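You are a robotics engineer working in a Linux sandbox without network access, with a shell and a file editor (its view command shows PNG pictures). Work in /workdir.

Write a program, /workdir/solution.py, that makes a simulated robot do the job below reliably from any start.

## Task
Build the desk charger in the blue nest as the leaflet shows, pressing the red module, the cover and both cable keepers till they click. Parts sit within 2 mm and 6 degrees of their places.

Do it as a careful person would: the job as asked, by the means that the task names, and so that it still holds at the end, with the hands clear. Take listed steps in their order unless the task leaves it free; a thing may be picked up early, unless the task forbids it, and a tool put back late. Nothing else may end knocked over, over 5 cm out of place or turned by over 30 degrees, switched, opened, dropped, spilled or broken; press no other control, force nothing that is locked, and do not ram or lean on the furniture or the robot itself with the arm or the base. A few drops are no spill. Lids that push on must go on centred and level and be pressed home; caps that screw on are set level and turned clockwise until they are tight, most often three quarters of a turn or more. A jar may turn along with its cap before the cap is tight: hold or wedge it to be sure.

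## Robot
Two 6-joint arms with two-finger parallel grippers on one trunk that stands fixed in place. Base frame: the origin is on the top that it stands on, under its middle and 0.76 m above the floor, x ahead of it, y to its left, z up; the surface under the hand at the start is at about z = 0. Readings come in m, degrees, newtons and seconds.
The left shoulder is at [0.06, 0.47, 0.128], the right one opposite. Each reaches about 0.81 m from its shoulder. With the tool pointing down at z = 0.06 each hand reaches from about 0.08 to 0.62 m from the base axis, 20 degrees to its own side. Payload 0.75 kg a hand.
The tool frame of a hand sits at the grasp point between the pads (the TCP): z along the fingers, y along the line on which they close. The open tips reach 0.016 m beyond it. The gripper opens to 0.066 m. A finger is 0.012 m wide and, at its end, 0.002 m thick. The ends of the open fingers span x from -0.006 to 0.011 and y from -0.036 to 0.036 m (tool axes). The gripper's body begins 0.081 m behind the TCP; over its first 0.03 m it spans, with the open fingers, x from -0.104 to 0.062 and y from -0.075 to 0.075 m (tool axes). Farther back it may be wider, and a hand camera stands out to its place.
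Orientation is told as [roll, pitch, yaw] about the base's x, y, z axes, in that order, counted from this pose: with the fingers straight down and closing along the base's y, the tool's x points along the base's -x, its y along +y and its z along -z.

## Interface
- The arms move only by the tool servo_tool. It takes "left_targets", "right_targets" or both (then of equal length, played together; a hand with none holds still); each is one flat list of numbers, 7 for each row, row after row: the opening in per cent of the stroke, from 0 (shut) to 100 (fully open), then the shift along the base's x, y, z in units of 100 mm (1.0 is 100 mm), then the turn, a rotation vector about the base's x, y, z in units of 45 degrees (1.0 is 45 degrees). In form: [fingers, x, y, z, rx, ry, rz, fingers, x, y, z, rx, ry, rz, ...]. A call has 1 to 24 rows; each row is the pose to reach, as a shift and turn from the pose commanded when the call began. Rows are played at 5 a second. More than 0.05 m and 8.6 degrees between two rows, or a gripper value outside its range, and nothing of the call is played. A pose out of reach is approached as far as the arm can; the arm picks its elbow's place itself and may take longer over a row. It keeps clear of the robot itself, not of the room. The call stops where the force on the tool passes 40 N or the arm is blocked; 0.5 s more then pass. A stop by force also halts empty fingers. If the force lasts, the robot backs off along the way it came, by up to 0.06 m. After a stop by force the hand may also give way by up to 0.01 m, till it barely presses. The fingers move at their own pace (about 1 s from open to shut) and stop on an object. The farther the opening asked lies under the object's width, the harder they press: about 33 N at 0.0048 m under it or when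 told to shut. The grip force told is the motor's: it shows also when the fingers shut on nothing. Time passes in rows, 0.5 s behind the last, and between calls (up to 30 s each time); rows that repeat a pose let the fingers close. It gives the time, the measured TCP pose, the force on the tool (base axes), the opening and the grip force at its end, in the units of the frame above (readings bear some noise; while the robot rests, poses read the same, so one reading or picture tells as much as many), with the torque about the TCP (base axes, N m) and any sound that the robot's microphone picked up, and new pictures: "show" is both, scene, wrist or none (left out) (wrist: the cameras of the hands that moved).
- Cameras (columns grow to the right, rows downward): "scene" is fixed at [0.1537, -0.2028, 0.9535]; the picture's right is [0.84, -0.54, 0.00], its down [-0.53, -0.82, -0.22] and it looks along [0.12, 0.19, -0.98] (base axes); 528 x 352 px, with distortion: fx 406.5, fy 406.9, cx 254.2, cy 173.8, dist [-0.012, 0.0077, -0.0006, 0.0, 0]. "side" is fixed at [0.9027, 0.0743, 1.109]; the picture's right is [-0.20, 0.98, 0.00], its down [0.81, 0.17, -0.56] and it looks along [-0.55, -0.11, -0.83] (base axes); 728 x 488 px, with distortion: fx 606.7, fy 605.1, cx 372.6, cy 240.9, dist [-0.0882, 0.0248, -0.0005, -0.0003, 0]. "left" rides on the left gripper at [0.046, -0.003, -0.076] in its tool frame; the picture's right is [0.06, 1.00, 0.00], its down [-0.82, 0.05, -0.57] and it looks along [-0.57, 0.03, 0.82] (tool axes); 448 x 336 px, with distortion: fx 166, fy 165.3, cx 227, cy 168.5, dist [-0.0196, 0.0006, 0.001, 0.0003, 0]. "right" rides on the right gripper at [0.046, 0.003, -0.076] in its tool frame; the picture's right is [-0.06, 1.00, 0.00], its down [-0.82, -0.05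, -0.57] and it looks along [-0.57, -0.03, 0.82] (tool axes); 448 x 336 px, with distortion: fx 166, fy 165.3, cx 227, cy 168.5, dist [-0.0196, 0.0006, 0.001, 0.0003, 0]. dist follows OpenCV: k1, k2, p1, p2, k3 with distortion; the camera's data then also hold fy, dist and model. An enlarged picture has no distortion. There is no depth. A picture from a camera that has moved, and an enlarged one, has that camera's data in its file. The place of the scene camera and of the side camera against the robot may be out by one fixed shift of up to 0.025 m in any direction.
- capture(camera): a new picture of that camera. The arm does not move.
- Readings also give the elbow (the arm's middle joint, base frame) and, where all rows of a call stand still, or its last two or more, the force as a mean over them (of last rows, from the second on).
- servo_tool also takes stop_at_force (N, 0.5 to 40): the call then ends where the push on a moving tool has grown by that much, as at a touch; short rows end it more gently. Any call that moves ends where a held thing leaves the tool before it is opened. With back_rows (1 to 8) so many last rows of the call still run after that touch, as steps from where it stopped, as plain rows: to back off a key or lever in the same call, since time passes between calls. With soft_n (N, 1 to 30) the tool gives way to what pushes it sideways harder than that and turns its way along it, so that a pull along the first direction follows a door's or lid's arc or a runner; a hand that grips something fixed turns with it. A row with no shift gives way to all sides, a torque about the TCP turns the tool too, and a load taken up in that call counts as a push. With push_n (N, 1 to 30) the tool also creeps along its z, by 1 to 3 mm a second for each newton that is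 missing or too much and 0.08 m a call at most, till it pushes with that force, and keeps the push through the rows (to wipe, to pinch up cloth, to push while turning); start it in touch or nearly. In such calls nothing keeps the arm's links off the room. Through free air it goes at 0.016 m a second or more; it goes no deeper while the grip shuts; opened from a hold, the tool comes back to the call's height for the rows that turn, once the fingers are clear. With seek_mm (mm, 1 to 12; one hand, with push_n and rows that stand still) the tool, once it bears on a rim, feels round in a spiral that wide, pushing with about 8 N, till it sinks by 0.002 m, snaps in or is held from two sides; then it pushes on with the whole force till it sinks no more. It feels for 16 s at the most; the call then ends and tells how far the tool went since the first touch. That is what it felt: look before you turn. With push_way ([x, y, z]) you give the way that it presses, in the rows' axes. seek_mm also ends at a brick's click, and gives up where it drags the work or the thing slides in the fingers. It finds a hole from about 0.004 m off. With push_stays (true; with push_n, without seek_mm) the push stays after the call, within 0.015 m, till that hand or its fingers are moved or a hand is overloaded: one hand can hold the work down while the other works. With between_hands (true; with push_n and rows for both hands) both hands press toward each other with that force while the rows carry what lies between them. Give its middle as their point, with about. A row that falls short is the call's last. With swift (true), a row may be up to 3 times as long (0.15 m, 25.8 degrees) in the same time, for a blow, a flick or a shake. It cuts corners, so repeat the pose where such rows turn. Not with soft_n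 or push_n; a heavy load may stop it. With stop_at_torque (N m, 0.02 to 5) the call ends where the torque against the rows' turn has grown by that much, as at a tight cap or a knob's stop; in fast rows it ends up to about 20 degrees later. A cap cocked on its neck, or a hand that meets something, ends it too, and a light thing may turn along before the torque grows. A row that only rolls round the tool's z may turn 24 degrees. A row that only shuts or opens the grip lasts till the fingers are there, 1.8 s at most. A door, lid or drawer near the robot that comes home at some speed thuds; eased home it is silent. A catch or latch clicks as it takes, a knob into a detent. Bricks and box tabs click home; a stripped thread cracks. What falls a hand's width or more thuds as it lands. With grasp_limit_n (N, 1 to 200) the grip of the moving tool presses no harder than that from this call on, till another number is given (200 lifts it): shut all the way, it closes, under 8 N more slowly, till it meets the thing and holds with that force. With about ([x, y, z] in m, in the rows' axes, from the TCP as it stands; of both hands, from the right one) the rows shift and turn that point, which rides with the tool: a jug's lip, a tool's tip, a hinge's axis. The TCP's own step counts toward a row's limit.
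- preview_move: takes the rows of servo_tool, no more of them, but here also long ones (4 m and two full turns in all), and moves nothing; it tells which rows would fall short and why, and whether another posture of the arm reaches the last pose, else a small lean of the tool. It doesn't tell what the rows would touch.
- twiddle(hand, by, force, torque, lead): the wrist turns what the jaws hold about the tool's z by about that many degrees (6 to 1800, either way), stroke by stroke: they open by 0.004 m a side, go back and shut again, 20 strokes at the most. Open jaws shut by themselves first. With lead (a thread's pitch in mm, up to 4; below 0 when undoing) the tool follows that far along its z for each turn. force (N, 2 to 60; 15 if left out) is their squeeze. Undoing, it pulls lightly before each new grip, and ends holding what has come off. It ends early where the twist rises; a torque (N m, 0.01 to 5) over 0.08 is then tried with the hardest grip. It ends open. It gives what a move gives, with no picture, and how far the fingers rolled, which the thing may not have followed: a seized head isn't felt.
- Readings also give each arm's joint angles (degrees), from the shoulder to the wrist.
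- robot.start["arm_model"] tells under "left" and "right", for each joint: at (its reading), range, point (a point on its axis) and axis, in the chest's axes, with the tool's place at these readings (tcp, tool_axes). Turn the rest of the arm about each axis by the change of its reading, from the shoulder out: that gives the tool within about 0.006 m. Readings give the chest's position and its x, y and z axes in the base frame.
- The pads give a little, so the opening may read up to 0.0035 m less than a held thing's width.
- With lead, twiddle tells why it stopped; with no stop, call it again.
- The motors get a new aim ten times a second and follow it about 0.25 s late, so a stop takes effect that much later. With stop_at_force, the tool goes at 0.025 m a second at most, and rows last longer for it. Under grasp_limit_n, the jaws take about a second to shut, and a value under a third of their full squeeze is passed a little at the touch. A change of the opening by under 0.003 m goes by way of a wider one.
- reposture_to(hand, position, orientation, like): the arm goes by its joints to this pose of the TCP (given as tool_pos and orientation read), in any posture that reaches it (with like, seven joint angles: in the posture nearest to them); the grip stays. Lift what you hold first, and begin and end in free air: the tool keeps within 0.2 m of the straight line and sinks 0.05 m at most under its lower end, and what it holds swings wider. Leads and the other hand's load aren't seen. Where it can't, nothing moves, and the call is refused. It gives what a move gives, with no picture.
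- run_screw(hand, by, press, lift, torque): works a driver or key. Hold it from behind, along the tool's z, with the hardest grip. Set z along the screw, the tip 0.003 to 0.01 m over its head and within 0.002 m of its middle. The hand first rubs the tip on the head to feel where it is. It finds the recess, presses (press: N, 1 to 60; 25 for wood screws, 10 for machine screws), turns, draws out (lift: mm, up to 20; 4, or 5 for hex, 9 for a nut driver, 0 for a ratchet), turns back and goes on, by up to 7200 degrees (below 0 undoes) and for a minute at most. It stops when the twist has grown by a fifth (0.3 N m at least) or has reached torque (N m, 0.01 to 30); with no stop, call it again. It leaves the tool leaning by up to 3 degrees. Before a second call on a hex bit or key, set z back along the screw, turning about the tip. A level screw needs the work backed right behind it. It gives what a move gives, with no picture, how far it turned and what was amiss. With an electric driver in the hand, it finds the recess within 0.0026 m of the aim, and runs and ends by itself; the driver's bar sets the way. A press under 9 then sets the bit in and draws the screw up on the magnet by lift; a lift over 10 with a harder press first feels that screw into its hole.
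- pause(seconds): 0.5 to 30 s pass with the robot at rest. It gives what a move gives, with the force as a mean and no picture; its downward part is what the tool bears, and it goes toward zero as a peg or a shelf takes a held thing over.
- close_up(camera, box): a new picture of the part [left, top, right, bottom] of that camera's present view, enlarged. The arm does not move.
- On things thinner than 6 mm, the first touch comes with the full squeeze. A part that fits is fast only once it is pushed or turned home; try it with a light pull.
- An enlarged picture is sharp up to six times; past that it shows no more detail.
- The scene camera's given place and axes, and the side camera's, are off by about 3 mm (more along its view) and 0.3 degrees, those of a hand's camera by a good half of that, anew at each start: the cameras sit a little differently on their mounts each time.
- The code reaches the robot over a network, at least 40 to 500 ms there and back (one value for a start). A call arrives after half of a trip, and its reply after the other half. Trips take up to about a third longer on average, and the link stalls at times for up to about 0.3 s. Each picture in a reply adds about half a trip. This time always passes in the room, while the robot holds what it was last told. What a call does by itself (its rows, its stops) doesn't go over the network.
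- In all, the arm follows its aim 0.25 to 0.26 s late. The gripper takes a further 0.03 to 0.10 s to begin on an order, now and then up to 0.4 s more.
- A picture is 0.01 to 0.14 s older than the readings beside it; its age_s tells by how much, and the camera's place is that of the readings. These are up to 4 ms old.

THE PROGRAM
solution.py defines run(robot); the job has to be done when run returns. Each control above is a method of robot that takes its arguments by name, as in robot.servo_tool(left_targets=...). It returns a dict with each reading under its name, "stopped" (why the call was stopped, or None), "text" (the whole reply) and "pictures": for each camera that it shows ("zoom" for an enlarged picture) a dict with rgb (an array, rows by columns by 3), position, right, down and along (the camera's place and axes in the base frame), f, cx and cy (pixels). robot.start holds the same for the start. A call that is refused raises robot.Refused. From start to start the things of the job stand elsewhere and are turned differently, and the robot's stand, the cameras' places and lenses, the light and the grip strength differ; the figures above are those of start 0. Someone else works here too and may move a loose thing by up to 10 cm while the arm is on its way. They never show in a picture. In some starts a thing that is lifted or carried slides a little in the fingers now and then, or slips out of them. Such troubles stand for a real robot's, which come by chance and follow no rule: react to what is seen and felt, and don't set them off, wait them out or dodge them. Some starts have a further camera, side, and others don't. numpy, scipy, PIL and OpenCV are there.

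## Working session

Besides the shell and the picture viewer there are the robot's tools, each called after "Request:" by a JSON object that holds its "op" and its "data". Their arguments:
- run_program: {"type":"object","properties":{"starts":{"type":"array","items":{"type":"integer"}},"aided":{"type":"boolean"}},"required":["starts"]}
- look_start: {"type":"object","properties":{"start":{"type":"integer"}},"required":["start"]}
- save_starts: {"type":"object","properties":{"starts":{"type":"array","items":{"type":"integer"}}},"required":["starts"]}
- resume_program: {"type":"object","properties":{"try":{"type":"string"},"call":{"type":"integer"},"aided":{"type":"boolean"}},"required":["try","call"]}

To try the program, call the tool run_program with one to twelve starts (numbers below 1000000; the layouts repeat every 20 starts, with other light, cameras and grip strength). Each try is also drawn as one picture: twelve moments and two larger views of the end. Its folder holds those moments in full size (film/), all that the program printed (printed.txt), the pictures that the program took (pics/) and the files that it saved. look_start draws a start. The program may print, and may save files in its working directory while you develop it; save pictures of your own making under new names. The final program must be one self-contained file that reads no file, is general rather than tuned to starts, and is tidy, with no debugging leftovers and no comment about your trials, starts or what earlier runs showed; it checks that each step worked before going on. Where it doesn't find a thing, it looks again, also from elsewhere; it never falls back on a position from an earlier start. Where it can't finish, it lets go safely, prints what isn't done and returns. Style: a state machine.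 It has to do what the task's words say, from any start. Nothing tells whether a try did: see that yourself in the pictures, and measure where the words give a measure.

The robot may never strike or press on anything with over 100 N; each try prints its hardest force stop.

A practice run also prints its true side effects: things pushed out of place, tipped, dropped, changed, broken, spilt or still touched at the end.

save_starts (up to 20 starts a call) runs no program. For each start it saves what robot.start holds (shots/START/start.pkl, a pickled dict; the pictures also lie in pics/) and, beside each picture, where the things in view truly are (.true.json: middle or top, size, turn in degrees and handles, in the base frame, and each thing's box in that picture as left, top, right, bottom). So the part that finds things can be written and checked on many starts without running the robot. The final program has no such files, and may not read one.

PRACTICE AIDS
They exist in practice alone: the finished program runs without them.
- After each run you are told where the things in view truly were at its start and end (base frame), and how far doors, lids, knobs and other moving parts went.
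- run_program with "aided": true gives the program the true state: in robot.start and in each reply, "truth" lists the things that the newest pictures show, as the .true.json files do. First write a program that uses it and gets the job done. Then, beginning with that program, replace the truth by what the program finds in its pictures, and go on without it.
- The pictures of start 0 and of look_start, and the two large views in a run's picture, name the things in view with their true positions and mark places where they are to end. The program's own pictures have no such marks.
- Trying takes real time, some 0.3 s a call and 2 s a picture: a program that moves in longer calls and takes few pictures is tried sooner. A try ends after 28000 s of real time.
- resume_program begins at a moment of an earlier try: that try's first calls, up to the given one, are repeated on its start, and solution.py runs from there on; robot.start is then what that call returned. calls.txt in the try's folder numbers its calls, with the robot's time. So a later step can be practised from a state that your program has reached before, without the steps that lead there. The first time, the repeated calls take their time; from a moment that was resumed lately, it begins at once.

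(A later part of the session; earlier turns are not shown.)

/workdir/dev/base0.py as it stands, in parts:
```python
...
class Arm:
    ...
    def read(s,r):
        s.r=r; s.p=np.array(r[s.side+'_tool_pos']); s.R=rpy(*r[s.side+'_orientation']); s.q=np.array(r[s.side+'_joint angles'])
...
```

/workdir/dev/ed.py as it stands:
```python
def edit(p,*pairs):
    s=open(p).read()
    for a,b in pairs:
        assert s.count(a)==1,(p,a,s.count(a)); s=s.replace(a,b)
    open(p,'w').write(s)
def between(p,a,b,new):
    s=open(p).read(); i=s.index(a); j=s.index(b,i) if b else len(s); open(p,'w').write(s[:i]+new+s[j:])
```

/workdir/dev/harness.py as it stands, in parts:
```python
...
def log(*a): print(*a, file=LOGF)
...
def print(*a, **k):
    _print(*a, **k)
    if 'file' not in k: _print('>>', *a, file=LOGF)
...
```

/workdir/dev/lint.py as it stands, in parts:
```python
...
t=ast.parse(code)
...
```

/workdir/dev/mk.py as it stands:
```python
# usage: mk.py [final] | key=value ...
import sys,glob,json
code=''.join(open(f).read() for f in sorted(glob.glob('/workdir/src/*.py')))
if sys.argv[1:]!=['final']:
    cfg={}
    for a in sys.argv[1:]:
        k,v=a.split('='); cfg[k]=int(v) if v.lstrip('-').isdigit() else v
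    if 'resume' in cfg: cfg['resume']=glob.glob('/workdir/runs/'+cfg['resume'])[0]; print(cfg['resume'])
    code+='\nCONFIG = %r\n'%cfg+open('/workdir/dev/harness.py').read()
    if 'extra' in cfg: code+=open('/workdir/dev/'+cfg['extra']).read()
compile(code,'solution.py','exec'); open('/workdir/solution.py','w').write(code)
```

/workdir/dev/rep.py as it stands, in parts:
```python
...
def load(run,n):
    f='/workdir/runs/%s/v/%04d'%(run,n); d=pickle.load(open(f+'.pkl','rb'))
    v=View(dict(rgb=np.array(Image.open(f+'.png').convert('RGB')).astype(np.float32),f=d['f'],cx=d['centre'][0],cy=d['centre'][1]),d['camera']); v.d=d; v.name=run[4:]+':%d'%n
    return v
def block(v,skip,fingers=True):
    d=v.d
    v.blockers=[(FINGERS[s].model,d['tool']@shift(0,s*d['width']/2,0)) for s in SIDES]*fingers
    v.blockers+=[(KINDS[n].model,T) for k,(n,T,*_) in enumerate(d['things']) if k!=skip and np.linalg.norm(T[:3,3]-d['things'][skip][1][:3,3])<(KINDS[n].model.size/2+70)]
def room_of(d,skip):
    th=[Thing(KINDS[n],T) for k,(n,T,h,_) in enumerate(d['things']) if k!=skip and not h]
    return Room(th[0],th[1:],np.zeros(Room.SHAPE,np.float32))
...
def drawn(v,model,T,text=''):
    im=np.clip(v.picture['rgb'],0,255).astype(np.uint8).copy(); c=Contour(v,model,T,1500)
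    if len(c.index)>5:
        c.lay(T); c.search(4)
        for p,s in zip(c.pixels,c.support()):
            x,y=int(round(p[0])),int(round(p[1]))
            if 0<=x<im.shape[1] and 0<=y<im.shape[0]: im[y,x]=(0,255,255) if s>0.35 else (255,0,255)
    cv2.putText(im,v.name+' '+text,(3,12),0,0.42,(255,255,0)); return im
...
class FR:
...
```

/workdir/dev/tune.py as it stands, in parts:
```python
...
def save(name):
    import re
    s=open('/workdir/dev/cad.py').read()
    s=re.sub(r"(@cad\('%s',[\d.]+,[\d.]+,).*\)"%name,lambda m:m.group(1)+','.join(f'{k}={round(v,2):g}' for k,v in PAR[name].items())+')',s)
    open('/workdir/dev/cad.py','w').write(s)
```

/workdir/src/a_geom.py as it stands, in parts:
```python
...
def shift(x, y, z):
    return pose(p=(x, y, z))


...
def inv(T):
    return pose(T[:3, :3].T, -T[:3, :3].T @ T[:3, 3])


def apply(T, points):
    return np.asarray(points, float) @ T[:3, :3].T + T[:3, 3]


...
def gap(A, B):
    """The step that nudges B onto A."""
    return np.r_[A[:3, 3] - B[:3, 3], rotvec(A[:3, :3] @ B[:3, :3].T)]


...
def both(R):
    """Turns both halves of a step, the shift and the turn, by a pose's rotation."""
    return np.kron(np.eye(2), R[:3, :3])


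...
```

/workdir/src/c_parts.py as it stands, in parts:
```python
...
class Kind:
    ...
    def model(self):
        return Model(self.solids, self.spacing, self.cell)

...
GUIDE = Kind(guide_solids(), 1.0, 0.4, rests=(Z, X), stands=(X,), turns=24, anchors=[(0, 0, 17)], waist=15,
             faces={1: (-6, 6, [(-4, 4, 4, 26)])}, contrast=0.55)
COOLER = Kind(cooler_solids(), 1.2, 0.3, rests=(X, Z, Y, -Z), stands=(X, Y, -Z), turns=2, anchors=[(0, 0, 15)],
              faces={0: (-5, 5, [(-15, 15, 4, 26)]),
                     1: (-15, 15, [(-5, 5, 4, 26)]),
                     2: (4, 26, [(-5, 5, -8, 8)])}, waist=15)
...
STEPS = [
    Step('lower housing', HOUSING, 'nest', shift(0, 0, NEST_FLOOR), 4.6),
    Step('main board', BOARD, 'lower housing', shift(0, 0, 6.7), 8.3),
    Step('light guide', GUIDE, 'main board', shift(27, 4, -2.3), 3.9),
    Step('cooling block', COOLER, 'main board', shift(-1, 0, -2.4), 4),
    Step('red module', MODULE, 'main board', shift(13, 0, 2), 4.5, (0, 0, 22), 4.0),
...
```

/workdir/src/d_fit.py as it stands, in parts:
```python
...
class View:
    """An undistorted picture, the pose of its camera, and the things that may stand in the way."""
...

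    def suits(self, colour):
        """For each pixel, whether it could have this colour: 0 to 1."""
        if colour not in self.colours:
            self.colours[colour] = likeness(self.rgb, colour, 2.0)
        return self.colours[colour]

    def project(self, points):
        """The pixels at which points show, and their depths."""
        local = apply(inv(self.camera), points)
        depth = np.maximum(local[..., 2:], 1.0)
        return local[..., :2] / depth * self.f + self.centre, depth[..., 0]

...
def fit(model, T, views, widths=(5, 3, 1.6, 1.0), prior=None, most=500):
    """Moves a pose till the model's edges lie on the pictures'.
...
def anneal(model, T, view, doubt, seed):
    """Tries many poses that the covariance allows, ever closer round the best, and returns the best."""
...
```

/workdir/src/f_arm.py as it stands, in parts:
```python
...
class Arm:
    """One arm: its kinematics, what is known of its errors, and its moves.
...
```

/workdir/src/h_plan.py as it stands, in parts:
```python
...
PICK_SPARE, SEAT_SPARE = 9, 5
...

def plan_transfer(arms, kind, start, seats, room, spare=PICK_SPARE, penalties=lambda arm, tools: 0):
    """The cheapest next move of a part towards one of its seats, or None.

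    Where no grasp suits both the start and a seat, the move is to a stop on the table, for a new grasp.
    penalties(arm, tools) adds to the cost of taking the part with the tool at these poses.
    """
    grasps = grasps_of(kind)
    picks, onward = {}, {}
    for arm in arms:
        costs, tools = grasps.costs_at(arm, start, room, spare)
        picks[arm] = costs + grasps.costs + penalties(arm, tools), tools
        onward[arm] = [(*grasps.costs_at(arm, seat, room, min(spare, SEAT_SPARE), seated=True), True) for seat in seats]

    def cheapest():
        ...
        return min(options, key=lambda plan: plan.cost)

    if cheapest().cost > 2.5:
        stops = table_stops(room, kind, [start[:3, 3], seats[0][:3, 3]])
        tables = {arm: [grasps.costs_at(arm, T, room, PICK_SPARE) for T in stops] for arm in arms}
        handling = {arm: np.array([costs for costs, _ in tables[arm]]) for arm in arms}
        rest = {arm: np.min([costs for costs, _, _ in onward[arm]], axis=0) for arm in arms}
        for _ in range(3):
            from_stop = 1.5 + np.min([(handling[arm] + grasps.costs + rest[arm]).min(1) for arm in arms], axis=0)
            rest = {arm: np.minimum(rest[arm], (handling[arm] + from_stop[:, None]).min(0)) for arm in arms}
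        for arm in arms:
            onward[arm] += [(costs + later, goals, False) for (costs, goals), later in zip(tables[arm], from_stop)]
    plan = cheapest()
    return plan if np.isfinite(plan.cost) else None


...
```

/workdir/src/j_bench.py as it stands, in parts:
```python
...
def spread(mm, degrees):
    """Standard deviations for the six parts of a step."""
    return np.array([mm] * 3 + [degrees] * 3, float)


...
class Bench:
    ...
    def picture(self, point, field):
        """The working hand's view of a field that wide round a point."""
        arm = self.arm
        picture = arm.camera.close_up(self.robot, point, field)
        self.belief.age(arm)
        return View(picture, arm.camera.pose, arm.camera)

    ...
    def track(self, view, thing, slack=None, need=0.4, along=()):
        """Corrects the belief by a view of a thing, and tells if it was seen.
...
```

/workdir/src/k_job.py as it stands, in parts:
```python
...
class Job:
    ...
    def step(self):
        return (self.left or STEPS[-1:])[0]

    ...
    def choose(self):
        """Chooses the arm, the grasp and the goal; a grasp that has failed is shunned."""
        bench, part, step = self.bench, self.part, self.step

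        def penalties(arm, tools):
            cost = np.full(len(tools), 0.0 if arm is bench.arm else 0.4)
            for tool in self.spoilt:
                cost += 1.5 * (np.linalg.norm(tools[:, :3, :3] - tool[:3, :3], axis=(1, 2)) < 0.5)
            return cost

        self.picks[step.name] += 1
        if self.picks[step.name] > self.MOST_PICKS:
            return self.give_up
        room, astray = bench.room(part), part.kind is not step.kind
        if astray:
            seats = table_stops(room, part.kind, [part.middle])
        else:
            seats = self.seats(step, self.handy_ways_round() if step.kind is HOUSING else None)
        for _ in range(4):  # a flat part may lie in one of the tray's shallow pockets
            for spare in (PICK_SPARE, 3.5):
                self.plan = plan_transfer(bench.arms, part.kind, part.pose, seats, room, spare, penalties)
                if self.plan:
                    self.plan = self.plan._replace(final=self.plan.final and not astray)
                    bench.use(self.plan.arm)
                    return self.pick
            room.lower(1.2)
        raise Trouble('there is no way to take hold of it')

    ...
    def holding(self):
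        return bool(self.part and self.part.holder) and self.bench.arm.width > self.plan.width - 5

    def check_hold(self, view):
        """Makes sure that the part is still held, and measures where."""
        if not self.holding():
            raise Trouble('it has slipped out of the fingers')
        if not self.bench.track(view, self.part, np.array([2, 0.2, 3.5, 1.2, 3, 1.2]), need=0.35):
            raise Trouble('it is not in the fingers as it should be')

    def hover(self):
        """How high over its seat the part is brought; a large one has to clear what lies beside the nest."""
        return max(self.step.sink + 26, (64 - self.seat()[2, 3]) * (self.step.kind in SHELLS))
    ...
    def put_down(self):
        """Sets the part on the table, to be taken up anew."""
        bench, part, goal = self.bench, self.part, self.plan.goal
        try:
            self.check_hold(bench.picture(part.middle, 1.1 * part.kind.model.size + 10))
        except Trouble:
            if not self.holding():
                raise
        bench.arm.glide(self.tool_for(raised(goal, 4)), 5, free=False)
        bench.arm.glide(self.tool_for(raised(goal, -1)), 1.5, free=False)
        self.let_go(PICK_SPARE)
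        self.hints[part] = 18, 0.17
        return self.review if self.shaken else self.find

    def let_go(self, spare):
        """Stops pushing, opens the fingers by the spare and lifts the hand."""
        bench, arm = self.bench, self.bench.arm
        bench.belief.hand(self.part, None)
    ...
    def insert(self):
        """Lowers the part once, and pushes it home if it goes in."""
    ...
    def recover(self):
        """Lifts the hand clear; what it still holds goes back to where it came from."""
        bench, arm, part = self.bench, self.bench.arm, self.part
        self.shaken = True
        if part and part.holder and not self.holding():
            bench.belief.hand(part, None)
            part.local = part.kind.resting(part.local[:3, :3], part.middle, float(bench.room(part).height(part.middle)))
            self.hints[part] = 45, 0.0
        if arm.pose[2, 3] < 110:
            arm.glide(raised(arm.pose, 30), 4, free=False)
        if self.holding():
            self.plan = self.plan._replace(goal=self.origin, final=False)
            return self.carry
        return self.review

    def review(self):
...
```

```bash
cd /workdir && grep -E "plan |>>|adopt" runs/034_start1018/log.txt | cut -c1-170 | head -70; for d in runs/03[34]_*; do echo -n "$(basename $d) stages: $(grep -c ' stage ' $d/log.txt) "; grep END $d/log.txt | cut -c1-80; done
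```

```text
   adopt 0031 HOUSING [456.44 187.2   21.66] yaw -90.0 tilt 0.7 sup [0.8  0.77] z [19.68 21.96]
   plan 0.23 left w 58 final lean 1/0 tip [-0.  -0.   8.5] goal [179.    57.01  15.93]
   adopt 0084 BOARD [450.72 -53.2   22.47] yaw -90.3 tilt 0.1 sup [0.59 0.66] z [22.41 22.39]
   plan 0.44 right w 21.700000000000003 final lean 15/15 tip [-21.     1.55   5.2 ] goal [177.3   54.28  22.65]
   adopt 0125 GUIDE [379.22 122.81  26.79] yaw 12.7 tilt 0.9 sup [0.65 0.55] z [27.42 25.94]
   plan 0.09 left w 12 final lean 1/0 tip [-0.  0. 11.] goal [201.2   68.79  20.09]
   adopt 0156 COOLER [516.65   9.77   5.07] yaw 147.9 tilt 89.8 sup [0.81 0.84] z [5.26 6.56]
   plan 10.04 right w 30 stage lean 30/30 tip [ 2.8  -0.   16.85] goal [138.74 -96.5    5.  ]
   adopt 0184 COOLER [148.99 -88.97   4.96] yaw 78.6 tilt 90.2 sup [0.83 0.87] z [5.2  5.09]
   plan 5.30 left w 30 final lean 45/45 tip [-1.06  0.   18.18] goal [178.16  55.11  20.15]
>> cooling block: it is no longer where it was seen
   adopt 0210 COOLER [ 66.36 -32.91   4.98] yaw 115.5 tilt 90.1 sup [0.78 0.81] z [4.29 4.76]
   plan 7.90 right w 22 stage lean 30/30 tip [-1.3  -0.75 15.  ] goal [138.74 -96.5    5.  ]
   adopt 0234 COOLER [150.98 -90.3    4.98] yaw 70.9 tilt 90.2 sup [0.83 0.86] z [5.2  5.22]
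   plan 6.76 right w 22 stage lean 0/0 tip [-3.  0. 15.] goal [ 138.74 -106.5     5.  ]
   adopt 0254 COOLER [ 149.23 -101.35    4.96] yaw 80.9 tilt 90.2 sup [0.81 0.83] z [4.68 5.21]
   plan 6.76 right w 22 stage lean 0/0 tip [-3. -0. 15.] goal [ 138.74 -116.5     5.  ]
   adopt 0276 COOLER [ 148.44 -111.4     4.95] yaw 76.9 tilt 90.2 sup [0.8  0.84] z [4.54 5.08]
   plan 6.76 right w 22 stage lean 0/0 tip [-3. -0. 15.] goal [ 138.74 -126.5     5.  ]
   adopt 0298 COOLER [ 148.95 -119.16    4.93] yaw 74.2 tilt 90.3 sup [0.81 0.83] z [4.55 4.7 ]
   plan 6.77 right w 22 stage lean 0/0 tip [-3.  0. 15.] goal [ 143.5  -141.26    5.  ]
   adopt 0319 COOLER [ 148.76 -129.49    4.92] yaw 80.0 tilt 90.4 sup [0.88 0.81] z [4.85 4.91]
   plan 5.30 left w 30 final lean 45/45 tip [-1.06  0.   18.18] goal [178.08  55.75  20.29]
   adopt 0361 MODULE [240.49 -60.64   2.96] yaw 57.0 tilt 89.9 sup [0.63 0.74] z [2.86 1.82]
   plan 12.40 right w 26 stage lean 0/0 tip [-1.5  0.  18. ] goal [210.47 -65.5    2.95]
   adopt 0382 MODULE [220.15 -61.49   2.81] yaw 63.4 tilt 90.6 sup [0.64 0.67] z [1.44 1.41]
   plan 8.52 right w 26 stage lean 1/0 tip [-1.5 -0.  18. ] goal [200.47 -75.5    2.95]
   adopt 0403 MODULE [210.65 -70.32   2.82] yaw 69.2 tilt 90.5 sup [0.63 0.67] z [1.3  1.65]
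   plan 7.15 left w 26 final lean 46/45 tip [ 2.12 -0.   17.12] goal [191.6   60.32  24.63]
   adopt 0435 INLET [329.13 -11.31  22.54] yaw -28.2 tilt 0.4 sup [0.78 0.81] z [23.03 22.43]
   plan 0.71 left w 26.0 final lean 0/0 tip [-3.  -0.  13.5] goal [134.44  37.83  22.87]
   adopt 0474 ORANGE_PORT [ 284.36 -121.49    9.11] yaw -98.9 tilt 89.8 sup [0.78 0.73] z [ 9.33 10.2 ]
   plan 4.96 right w 21.0 stage lean 0/0 tip [ 6.   0.  10.5] goal [ 225.25 -119.09    9.05]
   adopt 0495 ORANGE_PORT [ 219.55 -110.53    9.06] yaw -136.1 tilt 90.0 sup [0.81 0.76] z [9.72 9.15]
   plan 3.45 right w 21.0 stage lean 45/45 tip [ 1.06 -0.    9.44] goal [ 220. -120.   -0.]
   adopt 0518 ORANGE_PORT [ 219.27 -119.22   10.51] yaw -0.4 tilt 0.2 sup [0.69 0.86] z [10.34 10.94]
   plan 0.37 right w 18.1 final lean 0/0 tip [0.  0.  7.5] goal [229.81  60.8   22.95]
   adopt 0562 BLUE_PORT [389.16 271.4    9.1 ] yaw 114.6 tilt 89.8 sup [0.68 0.76] z [9.67 9.72]
   plan 6.52 left w 21.0 stage lean 15/15 tip [-0.  -0.  10.5] goal [229.09 -54.75   9.05]
   adopt 0587 BLUE_PORT [218.21 -57.21   9.06] yaw -70.5 tilt 89.9 sup [0.69 0.7 ] z [8.48 9.26]
   plan 4.60 right w 21.0 stage lean 45/45 tip [ 1.06 -0.    9.44] goal [220. -60.   0.]
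   adopt 0610 BLUE_PORT [219.55 -58.82  10.5 ] yaw 30.2 tilt 0.3 sup [0.7  0.77] z [ 9.18 10.67]
   plan 1.88 left w 18.1 final lean 15/15 tip [-0.    4.06 14.07] goal [220.07  85.26  23.  ]
   adopt 0649 COVER [457.45  57.98  18.49] yaw -91.3 tilt 2.9 sup [0.75 0.76] z [17.76 18.54]
   plan 0.25 left w 58 final lean 3/0 tip [ 0. -0.  7.] goal [179.9   55.26  33.9 ]
   adopt 0688 KEEPER [191.26 196.97   8.03] yaw 135.0 tilt 0.2 sup [0.82 0.82] z [9.13 9.06]
   plan 0.15 left w 14 final lean 0/0 tip [ 0.  -0.   6.5] goal [172.67  52.8   48.84]
   adopt 0722 KEEPER [ 286.06 -169.79    8.02] yaw 168.8 tilt 0.2 sup [0.81 0.85] z [8.61 9.02]
   plan 0.31 right w 26 final lean 0/0 tip [-0.  -0.   6.5] goal [150.01  43.61  48.91]
>> The charger is built.
>> END done 11 calls 751 t=1499 real=2802 cpu=223
033_start1000 stages: 4 >> END done 11 calls 533 t=1125 real=2139 cpu=164
033_start1001 stages: 2 >> END done 11 calls 496 t=1049 real=1955 cpu=137
033_start1002 stages: 1 >> END done 11 calls 445 t=919 real=2173 cpu=133
033_start1003 stages: 4 >> END done 11 calls 528 t=1036 real=1962 cpu=151
033_start1004 stages: 2 >> END done 11 calls 489 t=970 real=2032 cpu=159
033_start1005 stages: 3 >> END done 11 calls 493 t=1055 real=1963 cpu=143
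033_start1006 stages: 0 >> END done 11 calls 436 t=889 real=1979 cpu=142
033_start1007 stages: 1 >> END done 11 calls 469 t=992 real=2379 cpu=138
033_start1008 stages: 2 >> END done 11 calls 474 t=881 real=2214 cpu=149
033_start1009 stages: 2 >> END done 11 calls 537 t=1046 real=2026 cpu=153
033_start1010 stages: 3 >> END done 11 calls 494 t=1047 real=2497 cpu=146
033_start1011 stages: 1 >> END done 11 calls 475 t=1067 real=2273 cpu=147
034_start1012 stages: 4 >> END done 11 calls 525 t=1211 real=2184 cpu=146
034_start1013 stages: 1 >> END done 11 calls 522 t=1064 real=2209 cpu=154
034_start1014 stages: 4 >> END done 11 calls 556 t=1262 real=2482 cpu=174
034_start1015 stages: 5 >> END done 11 calls 567 t=1105 real=2171 cpu=148
034_start1016 stages: 2 >> END done 11 calls 499 t=922 real=1999 cpu=146
034_start1017 stages: 1 >> END done 11 calls 489 t=1090 real=1991 cpu=136
034_start1018 stages: 12 >> END done 11 calls 751 t=1499 real=2802 cpu=223
034_start1019 stages: 2 >> END done 11 calls 479 t=951 real=2020 cpu=134
034_start1020 stages: 4 >> END done 11 calls 540 t=1175 real=2135 cpu=151
034_start1021 stages: 3 >> END done 11 calls 633 t=1165 real=2264 cpu=158
034_start1022 stages: 1 >> END done 11 calls 466 t=872 real=1759 cpu=128
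034_start1023 stages: 3 >> END done 11 calls 495 t=1027 real=1847 cpu=135
```

```bash
cd /workdir && sed -n 105,182p src/c_parts.py; cat dev/replay.py; cat dev/t_plan2.py | head -40
```

```text
    spacing, cell: how finely its model's edges and inside are sampled.
    rests: its axes that may point up when it lies loose.
    stands: those on which it may be put down on the way.
    turns: how many times it looks the same in a full turn about z.
    faces: for each axis along which the fingers may close, where the two faces are and
        their flat patches (u0, u1, v0, v1) in the two other axes, and a cost if they are risky.
    anchors: the points that the fingers may aim at, the best first.
    waist: the height about which it looks much the same when turned over.
    contrast: how well its edges show where the light is poor.
    """

    def __init__(self, solids, spacing, cell, rests=(Z,), stands=(Z,), turns=1, faces=None, anchors=(),
                 waist=None, contrast=1.0):
        self.solids, self.spacing, self.cell = solids, spacing, cell
        self.rests, self.stands, self.faces, self.anchors, self.contrast = rests, stands, faces, anchors, contrast
        self.twins = np.array([turn(Z, 360 * k / turns) for k in range(turns)])
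        axes = () if waist is None else (X, Y) if turns == 1 else (X,)
        self.flips = [shift(0, 0, 2 * waist) @ turn(axis, 180) for axis in axes]

    def model(self):
        return Model(self.solids, self.spacing, self.cell)

    def resting(self, R, place, floor):
        """The pose that has this rotation, its middle over the place and its lowest point on the floor."""
        middle = R @ self.model.middle
        return pose(R, (place[0] - middle[0], place[1] - middle[1], floor - (self.model.hull @ R[2]).min()))


def block_kind(colour, half):
    sides = (Z, X, -X, Y, -Y, -Z)
    return Kind(block_solids(colour, half), 1.0, 0.4, rests=sides, stands=sides, anchors=[(0, 0, 10.5)], waist=10.5,
                faces={0: (-9.05, 9.05, [(-half, half, 0, 21)]),
                       1: (-half, half, [(-9, 4, 0, 21), (7.7, 9, 0, 21)]),
                       2: (0, 21, [(-9, 9, -half, half)])})


NEST = Kind(nest_solids(), 2.5, 0.7, turns=2)
TRAY = Kind(tray_solids(), 3.0, 2.0, turns=2)
FINGERS = {s: Kind(finger_solids(s), 1.2, 0.7) for s in SIDES}
HOUSING = Kind(housing_solids(), 2.0, 0.6, anchors=[(x, 0, 10) for x in (0, -20, 20, -38, 38)],
               faces={1: (-29, 29, [(-50, 50, 0, 20)])})
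BOARD = Kind(board_solids(), 1.5, 0.5, anchors=[(-19.5, 0, 11)],
             faces={0: (-31.85, -10.15, [(-5.4, 5.4, 2, 21)]),
                    1: (-10.9, 10.9, [(-24.5, -13.5, 2, 20.5)])})
GUIDE = Kind(guide_solids(), 1.0, 0.4, rests=(Z, X), stands=(X,), turns=24, anchors=[(0, 0, 17)], waist=15,
             faces={1: (-6, 6, [(-4, 4, 4, 26)])}, contrast=0.55)
COOLER = Kind(cooler_solids(), 1.2, 0.3, rests=(X, Z, Y, -Z), stands=(X, Y, -Z), turns=2, anchors=[(0, 0, 15)],
              faces={0: (-5, 5, [(-15, 15, 4, 26)]),
                     1: (-15, 15, [(-5, 5, 4, 26)]),
                     2: (4, 26, [(-5, 5, -8, 8)])}, waist=15)
MODULE = Kind(module_solids(), 1.0, 0.3, rests=(X, Z, -Z), stands=(X,), turns=2, anchors=[(0, 0, 15), (0, 0, 18)],
              faces={1: (-13, 13, [(-3, 3, 18, 22), (-1, 1, 4.5, 18)]),
                     2: (0, 22, [(-0.8, 0.8, -9, 9)], 4)})
INLET, ORANGE_PORT, BLUE_PORT = block_kind('black', 13), block_kind('orange', 10.5), block_kind('blue', 10.5)
COVER = Kind(cover_solids(), 2.0, 0.6, anchors=[(0, 0, 10)], faces={1: (-29, 29, [(-50, 50, 3, 18)])})
KEEPER = Kind(keeper_solids(), 1.0, 0.4, rests=(Z, X, Y, -Z), stands=(Z, X, Y, -Z), turns=2, anchors=[(0, 0, 9.5)],
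              faces={0: (-7, 7, [(-10, 10, 3, 16)]),
                     1: (-13, 13, [(-4.5, 4.5, 3, 16)])}, waist=9.5)
SHELLS, LOOK_ALIKE = (HOUSING, COVER), (COOLER, INLET, KEEPER)

# The leaflet's steps. seat is the part's pose in its base and sink how far it goes down after it
# first meets the base. press is the spot, in its own frame, that is pushed till it clicks, and
# proud how high over its seat it may stand before that.
Step = collections.namedtuple('Step', 'name kind base seat sink press proud', defaults=[None, 0.0])
STEPS = [
    Step('lower housing', HOUSING, 'nest', shift(0, 0, NEST_FLOOR), 4.6),
    Step('main board', BOARD, 'lower housing', shift(0, 0, 6.7), 8.3),
    Step('light guide', GUIDE, 'main board', shift(27, 4, -2.3), 3.9),
    Step('cooling block', COOLER, 'main board', shift(-1, 0, -2.4), 4),
    Step('red module', MODULE, 'main board', shift(13, 0, 2), 4.5, (0, 0, 22), 4.0),
    Step('mains inlet', INLET, 'lower housing', shift(-48.6, 0, 6.8) @ turn(Z, 180), 13.2),
    Step('orange port block', ORANGE_PORT, 'lower housing', shift(48.6, -13.1, 6.8), 13.2),
    Step('blue port block', BLUE_PORT, 'lower housing', shift(48.6, 13.1, 6.8), 13.2),
    Step('top cover', COVER, 'lower housing', shift(0, 0, 17.8), 6.6, (5, 0, 18), 4.0),
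    Step('first cable keeper', KEEPER, 'top cover', shift(-8, 0, 15.05), 2.95, (0, 0, 16), 2.4),
    Step('second cable keeper', KEEPER, 'top cover', shift(-32, 0, 15.05), 2.95, (0, 0, 16), 2.4),
]
# replay.py run srcdir|file : runs code against a recorded try and tells where its calls first differ
import sys,glob,pickle,zlib,os,time,numpy as np
run,src=sys.argv[1:3]
f=open('/workdir/runs/%s/rec.bin'%run,'rb')
def nxt(): return pickle.loads(zlib.decompress(pickle.load(f)))
code=open(src).read() if src.endswith('.py') else ''.join(open(p).read() for p in sorted(glob.glob(src+'/*.py')))
class Stop(BaseException): pass
class R:
    class Refused(Exception): pass
    start=nxt(); n=0; worst=0
    def __getattr__(s,k):
        def g(**kw):
            k0,kw0,rep=nxt(); s.n+=1
            try:
                assert k==k0 and kw.keys()==kw0.keys()
                d=max([0]+[np.abs(np.subtract(kw[a],kw0[a])).max() for a in kw if not isinstance(kw[a],str)])
            except Exception: d=9
            s.worst=max(s.worst,d)
            if d>2e-2: print('differs at',s.n,k,k0,d); raise Stop
            return rep
        return g
G={}; exec(compile(code,'s','exec'),G); r=R(); t=time.time()
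try: G['run'](r)
except Stop: pass
print(run,src,'calls',r.n,'worst',r.worst,'%.0fs'%(time.time()-t))
exec(open('/workdir/dev/rep.py').read())
A=[Arm(FR,s) for s in ('left','right')]
def layout(n):
    out,cl=pickle.load(open('/workdir/dev/lay%d.pkl'%n,'rb')); th=[]
    for name,T,t in out:
        k=KINDS[name]; mid=apply(T,k.model.middle)
        if t['tilt']<3 and tilt_of(T)>3:
            if tilt_of(T)>135: T=T@k.flips[0]
            T=pose(aligning(T[:3,2],Z)@T[:3,:3]); T=shift(*(mid-apply(T,k.model.middle)))@T
        th.append(Thing(k,T))
    return th,cl.astype(np.float32)
def chain(th,cl,part,seats):
    out=[]; T=part.pose
    for _ in range(5):
        room=Room(th[0],[t for t in th[1:] if t is not part],cl)
        for low in range(4):
            p=plan_transfer(A,part.kind,T,seats,room)
            if p: break
            room.lower(1.2)
        if p is None: out.append('NONE'); break
        out.append('%.1f%s%d/%d'%(p.cost,p.arm.side[0],180-tilt_of(T@p.grip),180-tilt_of(p.goal@p.grip))+('z%d'%apply(p.grip,TIP)[2] if part.kind is MODULE else '')); T=p.goal
        if p.final: break
    return '>'.join(out)
if __name__=='__main__':
  which=sys.argv[1].split(',')
  for n in map(int,sys.argv[2:]):
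    for twin in (0,1):
        th,cl=layout(n); base={'nest':th[1].pose@NEST.twins[twin]}; left=th[2:]; row=[]
        for st in STEPS:
            part=next(t for t in left if t.kind is st.kind); left.remove(part); seat=base[st.base]@st.seat
            if NM[id(st.kind)] in which or which==['all']: row.append(NM[id(st.kind)][:3]+' '+chain(th,cl,part,[seat]))
            part.local=base[st.name]=seat
        print(n,'nest %d,%d yaw %d'%(*th[1].middle[:2],yaw_of(base['nest'])),' | '.join(row),flush=True)
```

```bash
cd /workdir && export OMP_NUM_THREADS=1 OPENBLAS_NUM_THREADS=1 && python - <<'E'
import sys; sys.path.insert(0,'dev')
from ed import edit
edit('src/h_plan.py',
("""def plan_transfer(arms, kind, start, seats, room, spare=PICK_SPARE, penalties=lambda arm, tools: 0):""",
 """def plan_transfer(arms, kind, start, seats, room, spare=PICK_SPARE, penalties=lambda arm, tools: 0, toll=1.5):"""),
("""    penalties(arm, tools) adds to the cost of taking the part with the tool at these poses.
""","""    penalties(arm, tools) adds to the cost of taking the part with the tool at these poses; toll is that of a stop.
"""),
("from_stop = 1.5 + np.min(","from_stop = toll + np.min("))
edit('src/k_job.py',
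("""        room, astray = bench.room(part), part.kind is not step.kind
""","""        room, astray = bench.room(part), part.kind is not step.kind
        toll = 1.5 + 0.75 * max(self.picks[step.name] - 2, 0)
"""),
("seats, room, spare, penalties)","seats, room, spare, penalties, toll)"),
('''"""Chooses the arm, the grasp and the goal; a grasp that has failed is shunned."""''',
 '''"""Chooses the arm, the grasp and the goal. A grasp that has failed is shunned, as is one stop after another."""'''),
("""        if not self.bench.track(view, self.part, np.array([2, 0.2, 3.5, 1.2, 3, 1.2]), need=0.35):
""","""        view = view.brightened() if self.part.kind.contrast < 1 else view
        if not self.bench.track(view, self.part, np.array([2, 0.2, 3.5, 1.2, 3, 1.2]), need=0.35):
"""))
edit('src/d_fit.py',
("""    def suits(self, colour):""","""    def brightened(self):
        \"\"\"The same view with more gain, if it is dark.\"\"\"
        gain = np.clip(120 / max(np.median(self.rgb), 1), 1, 2.5)
        return View(dict(self.picture, rgb=self.picture['rgb'] * gain), self.camera, self.source)

    def suits(self, colour):"""))
E
cat > dev/t_toll.py <<'E'
exec(open('/workdir/dev/rep.py').read())
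A=[Arm(FR,s) for s in ('left','right')]
run='034_start1018'
for n,mid,yaw in((235,),(255,),(277,),(299,),(320,)) and []: pass
for n in (234,254,276,298,319):
    fs=sorted(int(os.path.basename(f)[:4]) for f in glob.glob('/workdir/runs/%s/v/*.pkl'%run)); m=min(x for x in fs if x>n)
    d=pickle.load(open('/workdir/runs/%s/v/%04d.pkl'%(run,m),'rb'))
    k=[i for i,t in enumerate(d['things']) if t[0]=='COOLER'][0]
    board=[t[1] for t in d['things'] if t[0]=='BOARD'][0]
    room=room_of(d,k); row=[]
    for toll in (1.5,2.25,3,3.75,4.5,20):
        p=plan_transfer(A,COOLER,d['things'][k][1],[board@STEPS[3].seat],room,toll=toll)
        row.append('%.2f%s%s'%(p.cost,p.arm.side[0],'F' if p.final else 's'))
    print(n,row,flush=True)
E
timeout 500 python dev/t_toll.py; python dev/lint.py
```

```text
234 ['4.89lF', '4.89lF', '4.89lF', '4.89lF', '4.89lF', '4.89lF']
254 ['4.90lF', '4.90lF', '4.90lF', '4.90lF', '4.90lF', '4.90lF']
276 ['4.89lF', '4.89lF', '4.89lF', '4.89lF', '4.89lF', '4.89lF']
298 ['4.96lF', '4.96lF', '4.96lF', '4.96lF', '4.96lF', '4.96lF']
319 ['4.90lF', '4.90lF', '4.90lF', '4.90lF', '4.90lF', '4.90lF']
never read: ['__call__', '_']
no doc: ['nest_solids', 'cooler_solids', 'module_solids', 'keeper_solids', 'block_kind', 'fitted', 'sighted', '__call__', 'cheapest', 'judged', 'penalties']
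lines 2738 >120: 0 >125: 0 >130: 0 max 120
```

```bash
cd /workdir && export OMP_NUM_THREADS=1 OPENBLAS_NUM_THREADS=1 && python - <<'E'
import sys; sys.path.insert(0,'dev')
from ed import edit
edit('src/k_job.py',
("""        self.hints[part] = 18, 0.17
        return self.review if self.shaken else self.find
""","""        self.hints[part] = 18, 0.17
        if self.shaken:
            return self.review
        self.spoilt = []
        return self.find
"""),
("""        if self.holding():
            self.plan = self.plan._replace(goal=self.origin, final=False)
            return self.carry
        return self.review
""","""        if not self.holding():
            return self.review
        if self.troubles[self.step.name] > 1:
            self.spoilt.append(self.origin @ self.plan.grip)
        self.plan = self.plan._replace(goal=self.origin, final=False)
        return self.carry
"""))
E
cat > dev/t_bright.py <<'E'
# held guide: support and pose with and without the brightening
exec(open('/workdir/dev/rep.py').read())
rows=[]
for d in sorted(glob.glob('/workdir/runs/03[34]_*')):
    run=os.path.basename(d)
    for line in open(d+'/log.txt'):
        w=line.split()
        if w[:1]==['track'] and w[1].isdigit() and w[2]=='GUIDE':
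            v=load(run,int(w[1])); ks=[k for k,t in enumerate(v.d['things']) if t[0]=='GUIDE' and t[2]]
            if not ks: continue
            T0=v.d['things'][ks[0]][1]; out=[]
            for u in (v,v.brightened()):
                u.d=v.d; block(u,ks[0])
                out.append(fit(GUIDE.model,T0,[u],(6,4,2.5,1.6,1.0),(T0,np.diag(1/spread(2,3)**2))))
            g=gap(out[0][0]@shift(0,0,0),out[1][0])
            rows.append((out[0][1],out[1][1],np.median(v.rgb),np.linalg.norm(g[:3]),np.linalg.norm(g[3:5]),run[9:],w[1],w[3]))
rows.sort()
print(len(rows))
for r in rows[:22]: print('%.2f -> %.2f lum %3.0f  d %.2f mm %.1f deg'%r[:5],*r[5:])
a=np.array([r[:5] for r in rows]); print('median',np.median(a,0),'worse:',(a[:,1]<a[:,0]-0.02).sum(),'max d',np.sort(a[:,3])[-5:])
E
timeout 550 python dev/t_bright.py
```

```text
112
0.16 -> 0.33 lum  46  d 0.51 mm 0.1 deg 1021 0227 NO
0.16 -> 0.38 lum  49  d 1.37 mm 2.1 deg 1021 0135 NO
0.17 -> 0.35 lum  47  d 0.66 mm 0.6 deg 1021 0185 NO
0.20 -> 0.40 lum  44  d 0.42 mm 0.2 deg 1021 0129 OK
0.21 -> 0.41 lum  54  d 0.38 mm 0.7 deg 1019 0141 OK
0.21 -> 0.43 lum  49  d 0.26 mm 0.6 deg 1001 0139 OK
0.21 -> 0.35 lum  57  d 0.16 mm 0.3 deg 1012 0131 OK
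0.22 -> 0.44 lum  66  d 1.42 mm 9.8 deg 1014 0157 OK
0.23 -> 0.38 lum  49  d 0.08 mm 0.1 deg 1021 0179 OK
0.24 -> 0.38 lum  50  d 0.44 mm 0.7 deg 1019 0135 OK
0.25 -> 0.42 lum  52  d 1.50 mm 2.3 deg 1017 0136 OK
0.26 -> 0.49 lum  46  d 0.17 mm 0.1 deg 1001 0133 OK
0.27 -> 0.43 lum  54  d 0.33 mm 0.2 deg 1012 0133 OK
0.27 -> 0.49 lum  53  d 0.51 mm 0.6 deg 1012 0138 OK
0.29 -> 0.40 lum  41  d 0.24 mm 0.2 deg 1013 0137 OK
0.29 -> 0.45 lum  66  d 0.14 mm 0.2 deg 1016 0120 OK
0.29 -> 0.47 lum  57  d 0.53 mm 0.8 deg 1019 0133 OK
0.30 -> 0.39 lum  55  d 3.05 mm 3.4 deg 1004 0142 OK
0.30 -> 0.39 lum  62  d 0.15 mm 0.0 deg 1016 0122 OK
0.30 -> 0.55 lum  47  d 0.09 mm 0.1 deg 1017 0132 OK
0.30 -> 0.44 lum  49  d 0.03 mm 0.2 deg 1009 0164 OK
0.30 -> 0.50 lum  58  d 0.15 mm 0.1 deg 1017 0134 OK
median [ 0.43  0.52 56.19  0.18  0.18] worse: 0 max d [ 3.05  4.73  4.98  6.67 12.93]
```

```bash
cd /workdir && export OMP_NUM_THREADS=1 OPENBLAS_NUM_THREADS=1 && cat > dev/t_bright2.py <<'E'
exec(open('/workdir/dev/rep.py').read())
rows=[]
for d in sorted(glob.glob('/workdir/runs/03[34]_*')):
    run=os.path.basename(d)
    for line in open(d+'/log.txt'):
        w=line.split()
        if w[:1]==['track'] and w[1].isdigit() and w[2]=='GUIDE':
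            v=load(run,int(w[1])); ks=[k for k,t in enumerate(v.d['things']) if t[0]=='GUIDE' and t[2]]
            if not ks: continue
            T0=v.d['things'][ks[0]][1]; out=[]; us=[]
            S=np.array([2,0.3,3.5,1.2,3,1.2]); B=both(v.d['tool']); doubt=B@np.diag(S**2)@B.T
            for u in (v,v.brightened()):
                u.d=v.d; u.name=v.name; block(u,ks[0]); us.append(u)
                prior=(T0,np.linalg.inv(6*doubt))
                c=[fit(GUIDE.model,T0,[u],(4,2.5,1.6,1.0),prior)]+[fit(GUIDE.model,anneal(GUIDE.model,T0,u,doubt,s),[u],(2.5,1.6,1.0),prior) for s in range(3)]
                out.append(max(c,key=lambda r:r[1]-0.004*gap(r[0],T0)@(6*prior[1])@gap(r[0],T0)))
            m=shift(*GUIDE.model.middle); g=gap(out[0][0]@m,out[1][0]@m)
            rows.append((np.linalg.norm(g[:3])+np.linalg.norm(g[3:5])/5,out[0][1],out[1][1],np.linalg.norm(gap(out[0][0]@m,T0@m)[:3]),np.linalg.norm(gap(out[1][0]@m,T0@m)[:3]),us,out,run[9:]+':'+w[1]))
rows.sort(key=lambda r:-r[0]); ims=[]
for r in rows[:10]: print('d %.2f sup %.2f -> %.2f from belief %.2f / %.2f'%r[:5],r[-1])
print('min bright sup',sorted(round(r[2],2) for r in rows)[:8],'median d',np.median([r[0] for r in rows]))
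for r in rows[:4]:
    for u,o in zip(r[5],r[6]):
        im=drawn(us[0].__class__(r[5][1].picture,u.camera) if 0 else u,GUIDE.model,o[0]); p=u.project(apply(o[0],GUIDE.model.middle))[0].astype(int)
        im=np.pad(im,((120,120),(120,120),(0,0)))[p[1]+20:p[1]+220,p[0]+20:p[0]+220]; ims.append(cv2.resize(im,None,fx=1.6,fy=1.6))
Image.fromarray(np.vstack([np.hstack(ims[0::2]),np.hstack(ims[1::2])])).save('/tmp/b2.png')
E
timeout 570 python dev/t_bright2.py
```

```text
d 5.83 sup 0.52 -> 0.48 from belief 7.15 / 2.67 1003:0124
d 4.65 sup 0.31 -> 0.38 from belief 4.38 / 0.50 1004:0142
d 3.93 sup 0.49 -> 0.51 from belief 0.74 / 2.30 1000:0158
d 2.91 sup 0.33 -> 0.42 from belief 2.88 / 0.26 1006:0112
d 2.34 sup 0.38 -> 0.50 from belief 1.97 / 0.26 1006:0118
d 1.87 sup 0.33 -> 0.43 from belief 0.89 / 1.84 1013:0137
d 1.30 sup 0.34 -> 0.46 from belief 2.82 / 1.54 1014:0165
d 1.25 sup 0.33 -> 0.41 from belief 2.07 / 1.38 1004:0148
d 1.06 sup 0.41 -> 0.52 from belief 1.87 / 1.85 1020:0168
d 1.01 sup 0.54 -> 0.55 from belief 8.90 / 8.18 1023:0123
min bright sup [0.33, 0.36, 0.36, 0.38, 0.38, 0.38, 0.38, 0.39] median d 0.20804700523292458
```

View /tmp/b2.png

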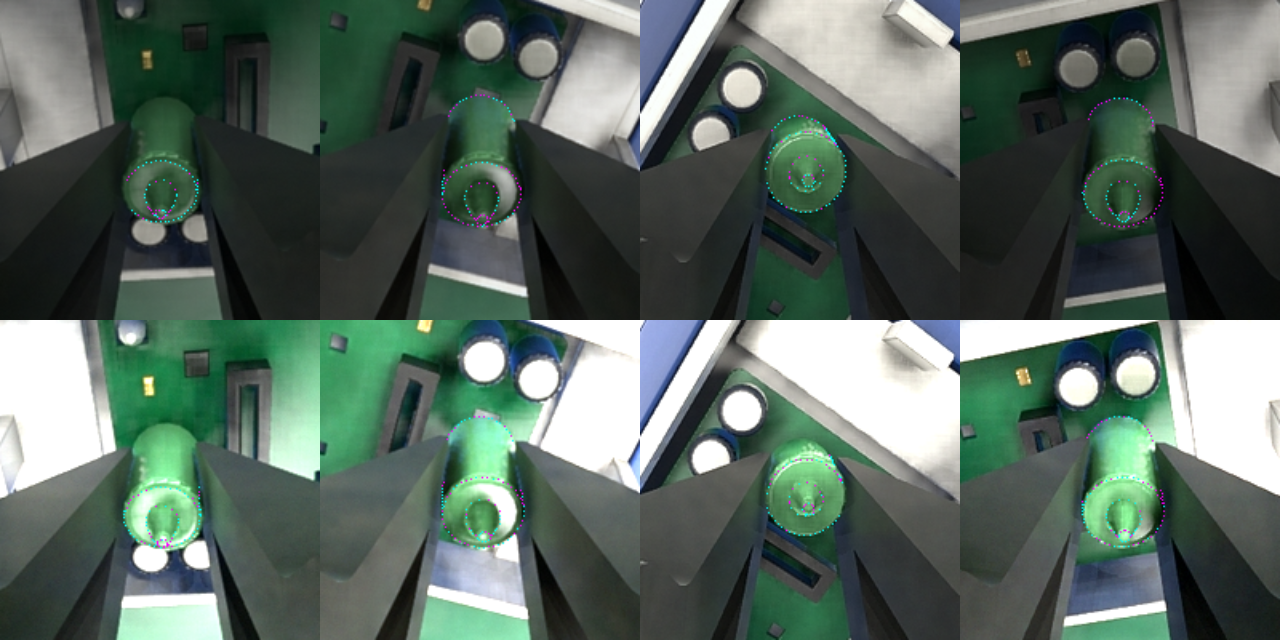

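```bash
cd /workdir && export OMP_NUM_THREADS=1 OPENBLAS_NUM_THREADS=1 && python dev/lint.py && python dev/mk.py limit=6000 && (timeout 400 python dev/fake.py 7 2>&1 | tail -4); cp -r src bak/src_m; df -h /workdir | tail -1
```

```text
never read: ['__call__', '_']
no doc: ['nest_solids', 'cooler_solids', 'module_solids', 'keeper_solids', 'block_kind', 'fitted', 'sighted', '__call__', 'cheapest', 'judged', 'penalties']
lines 2743 >120: 0 >125: 0 >130: 0 max 120
    print(s.__name__); s=s()
                         ~^^
  File "<string>", line 2576, in insert
Trouble: it has shifted in the fingers
/dev/vda        252G   13G   69G  16% /
```

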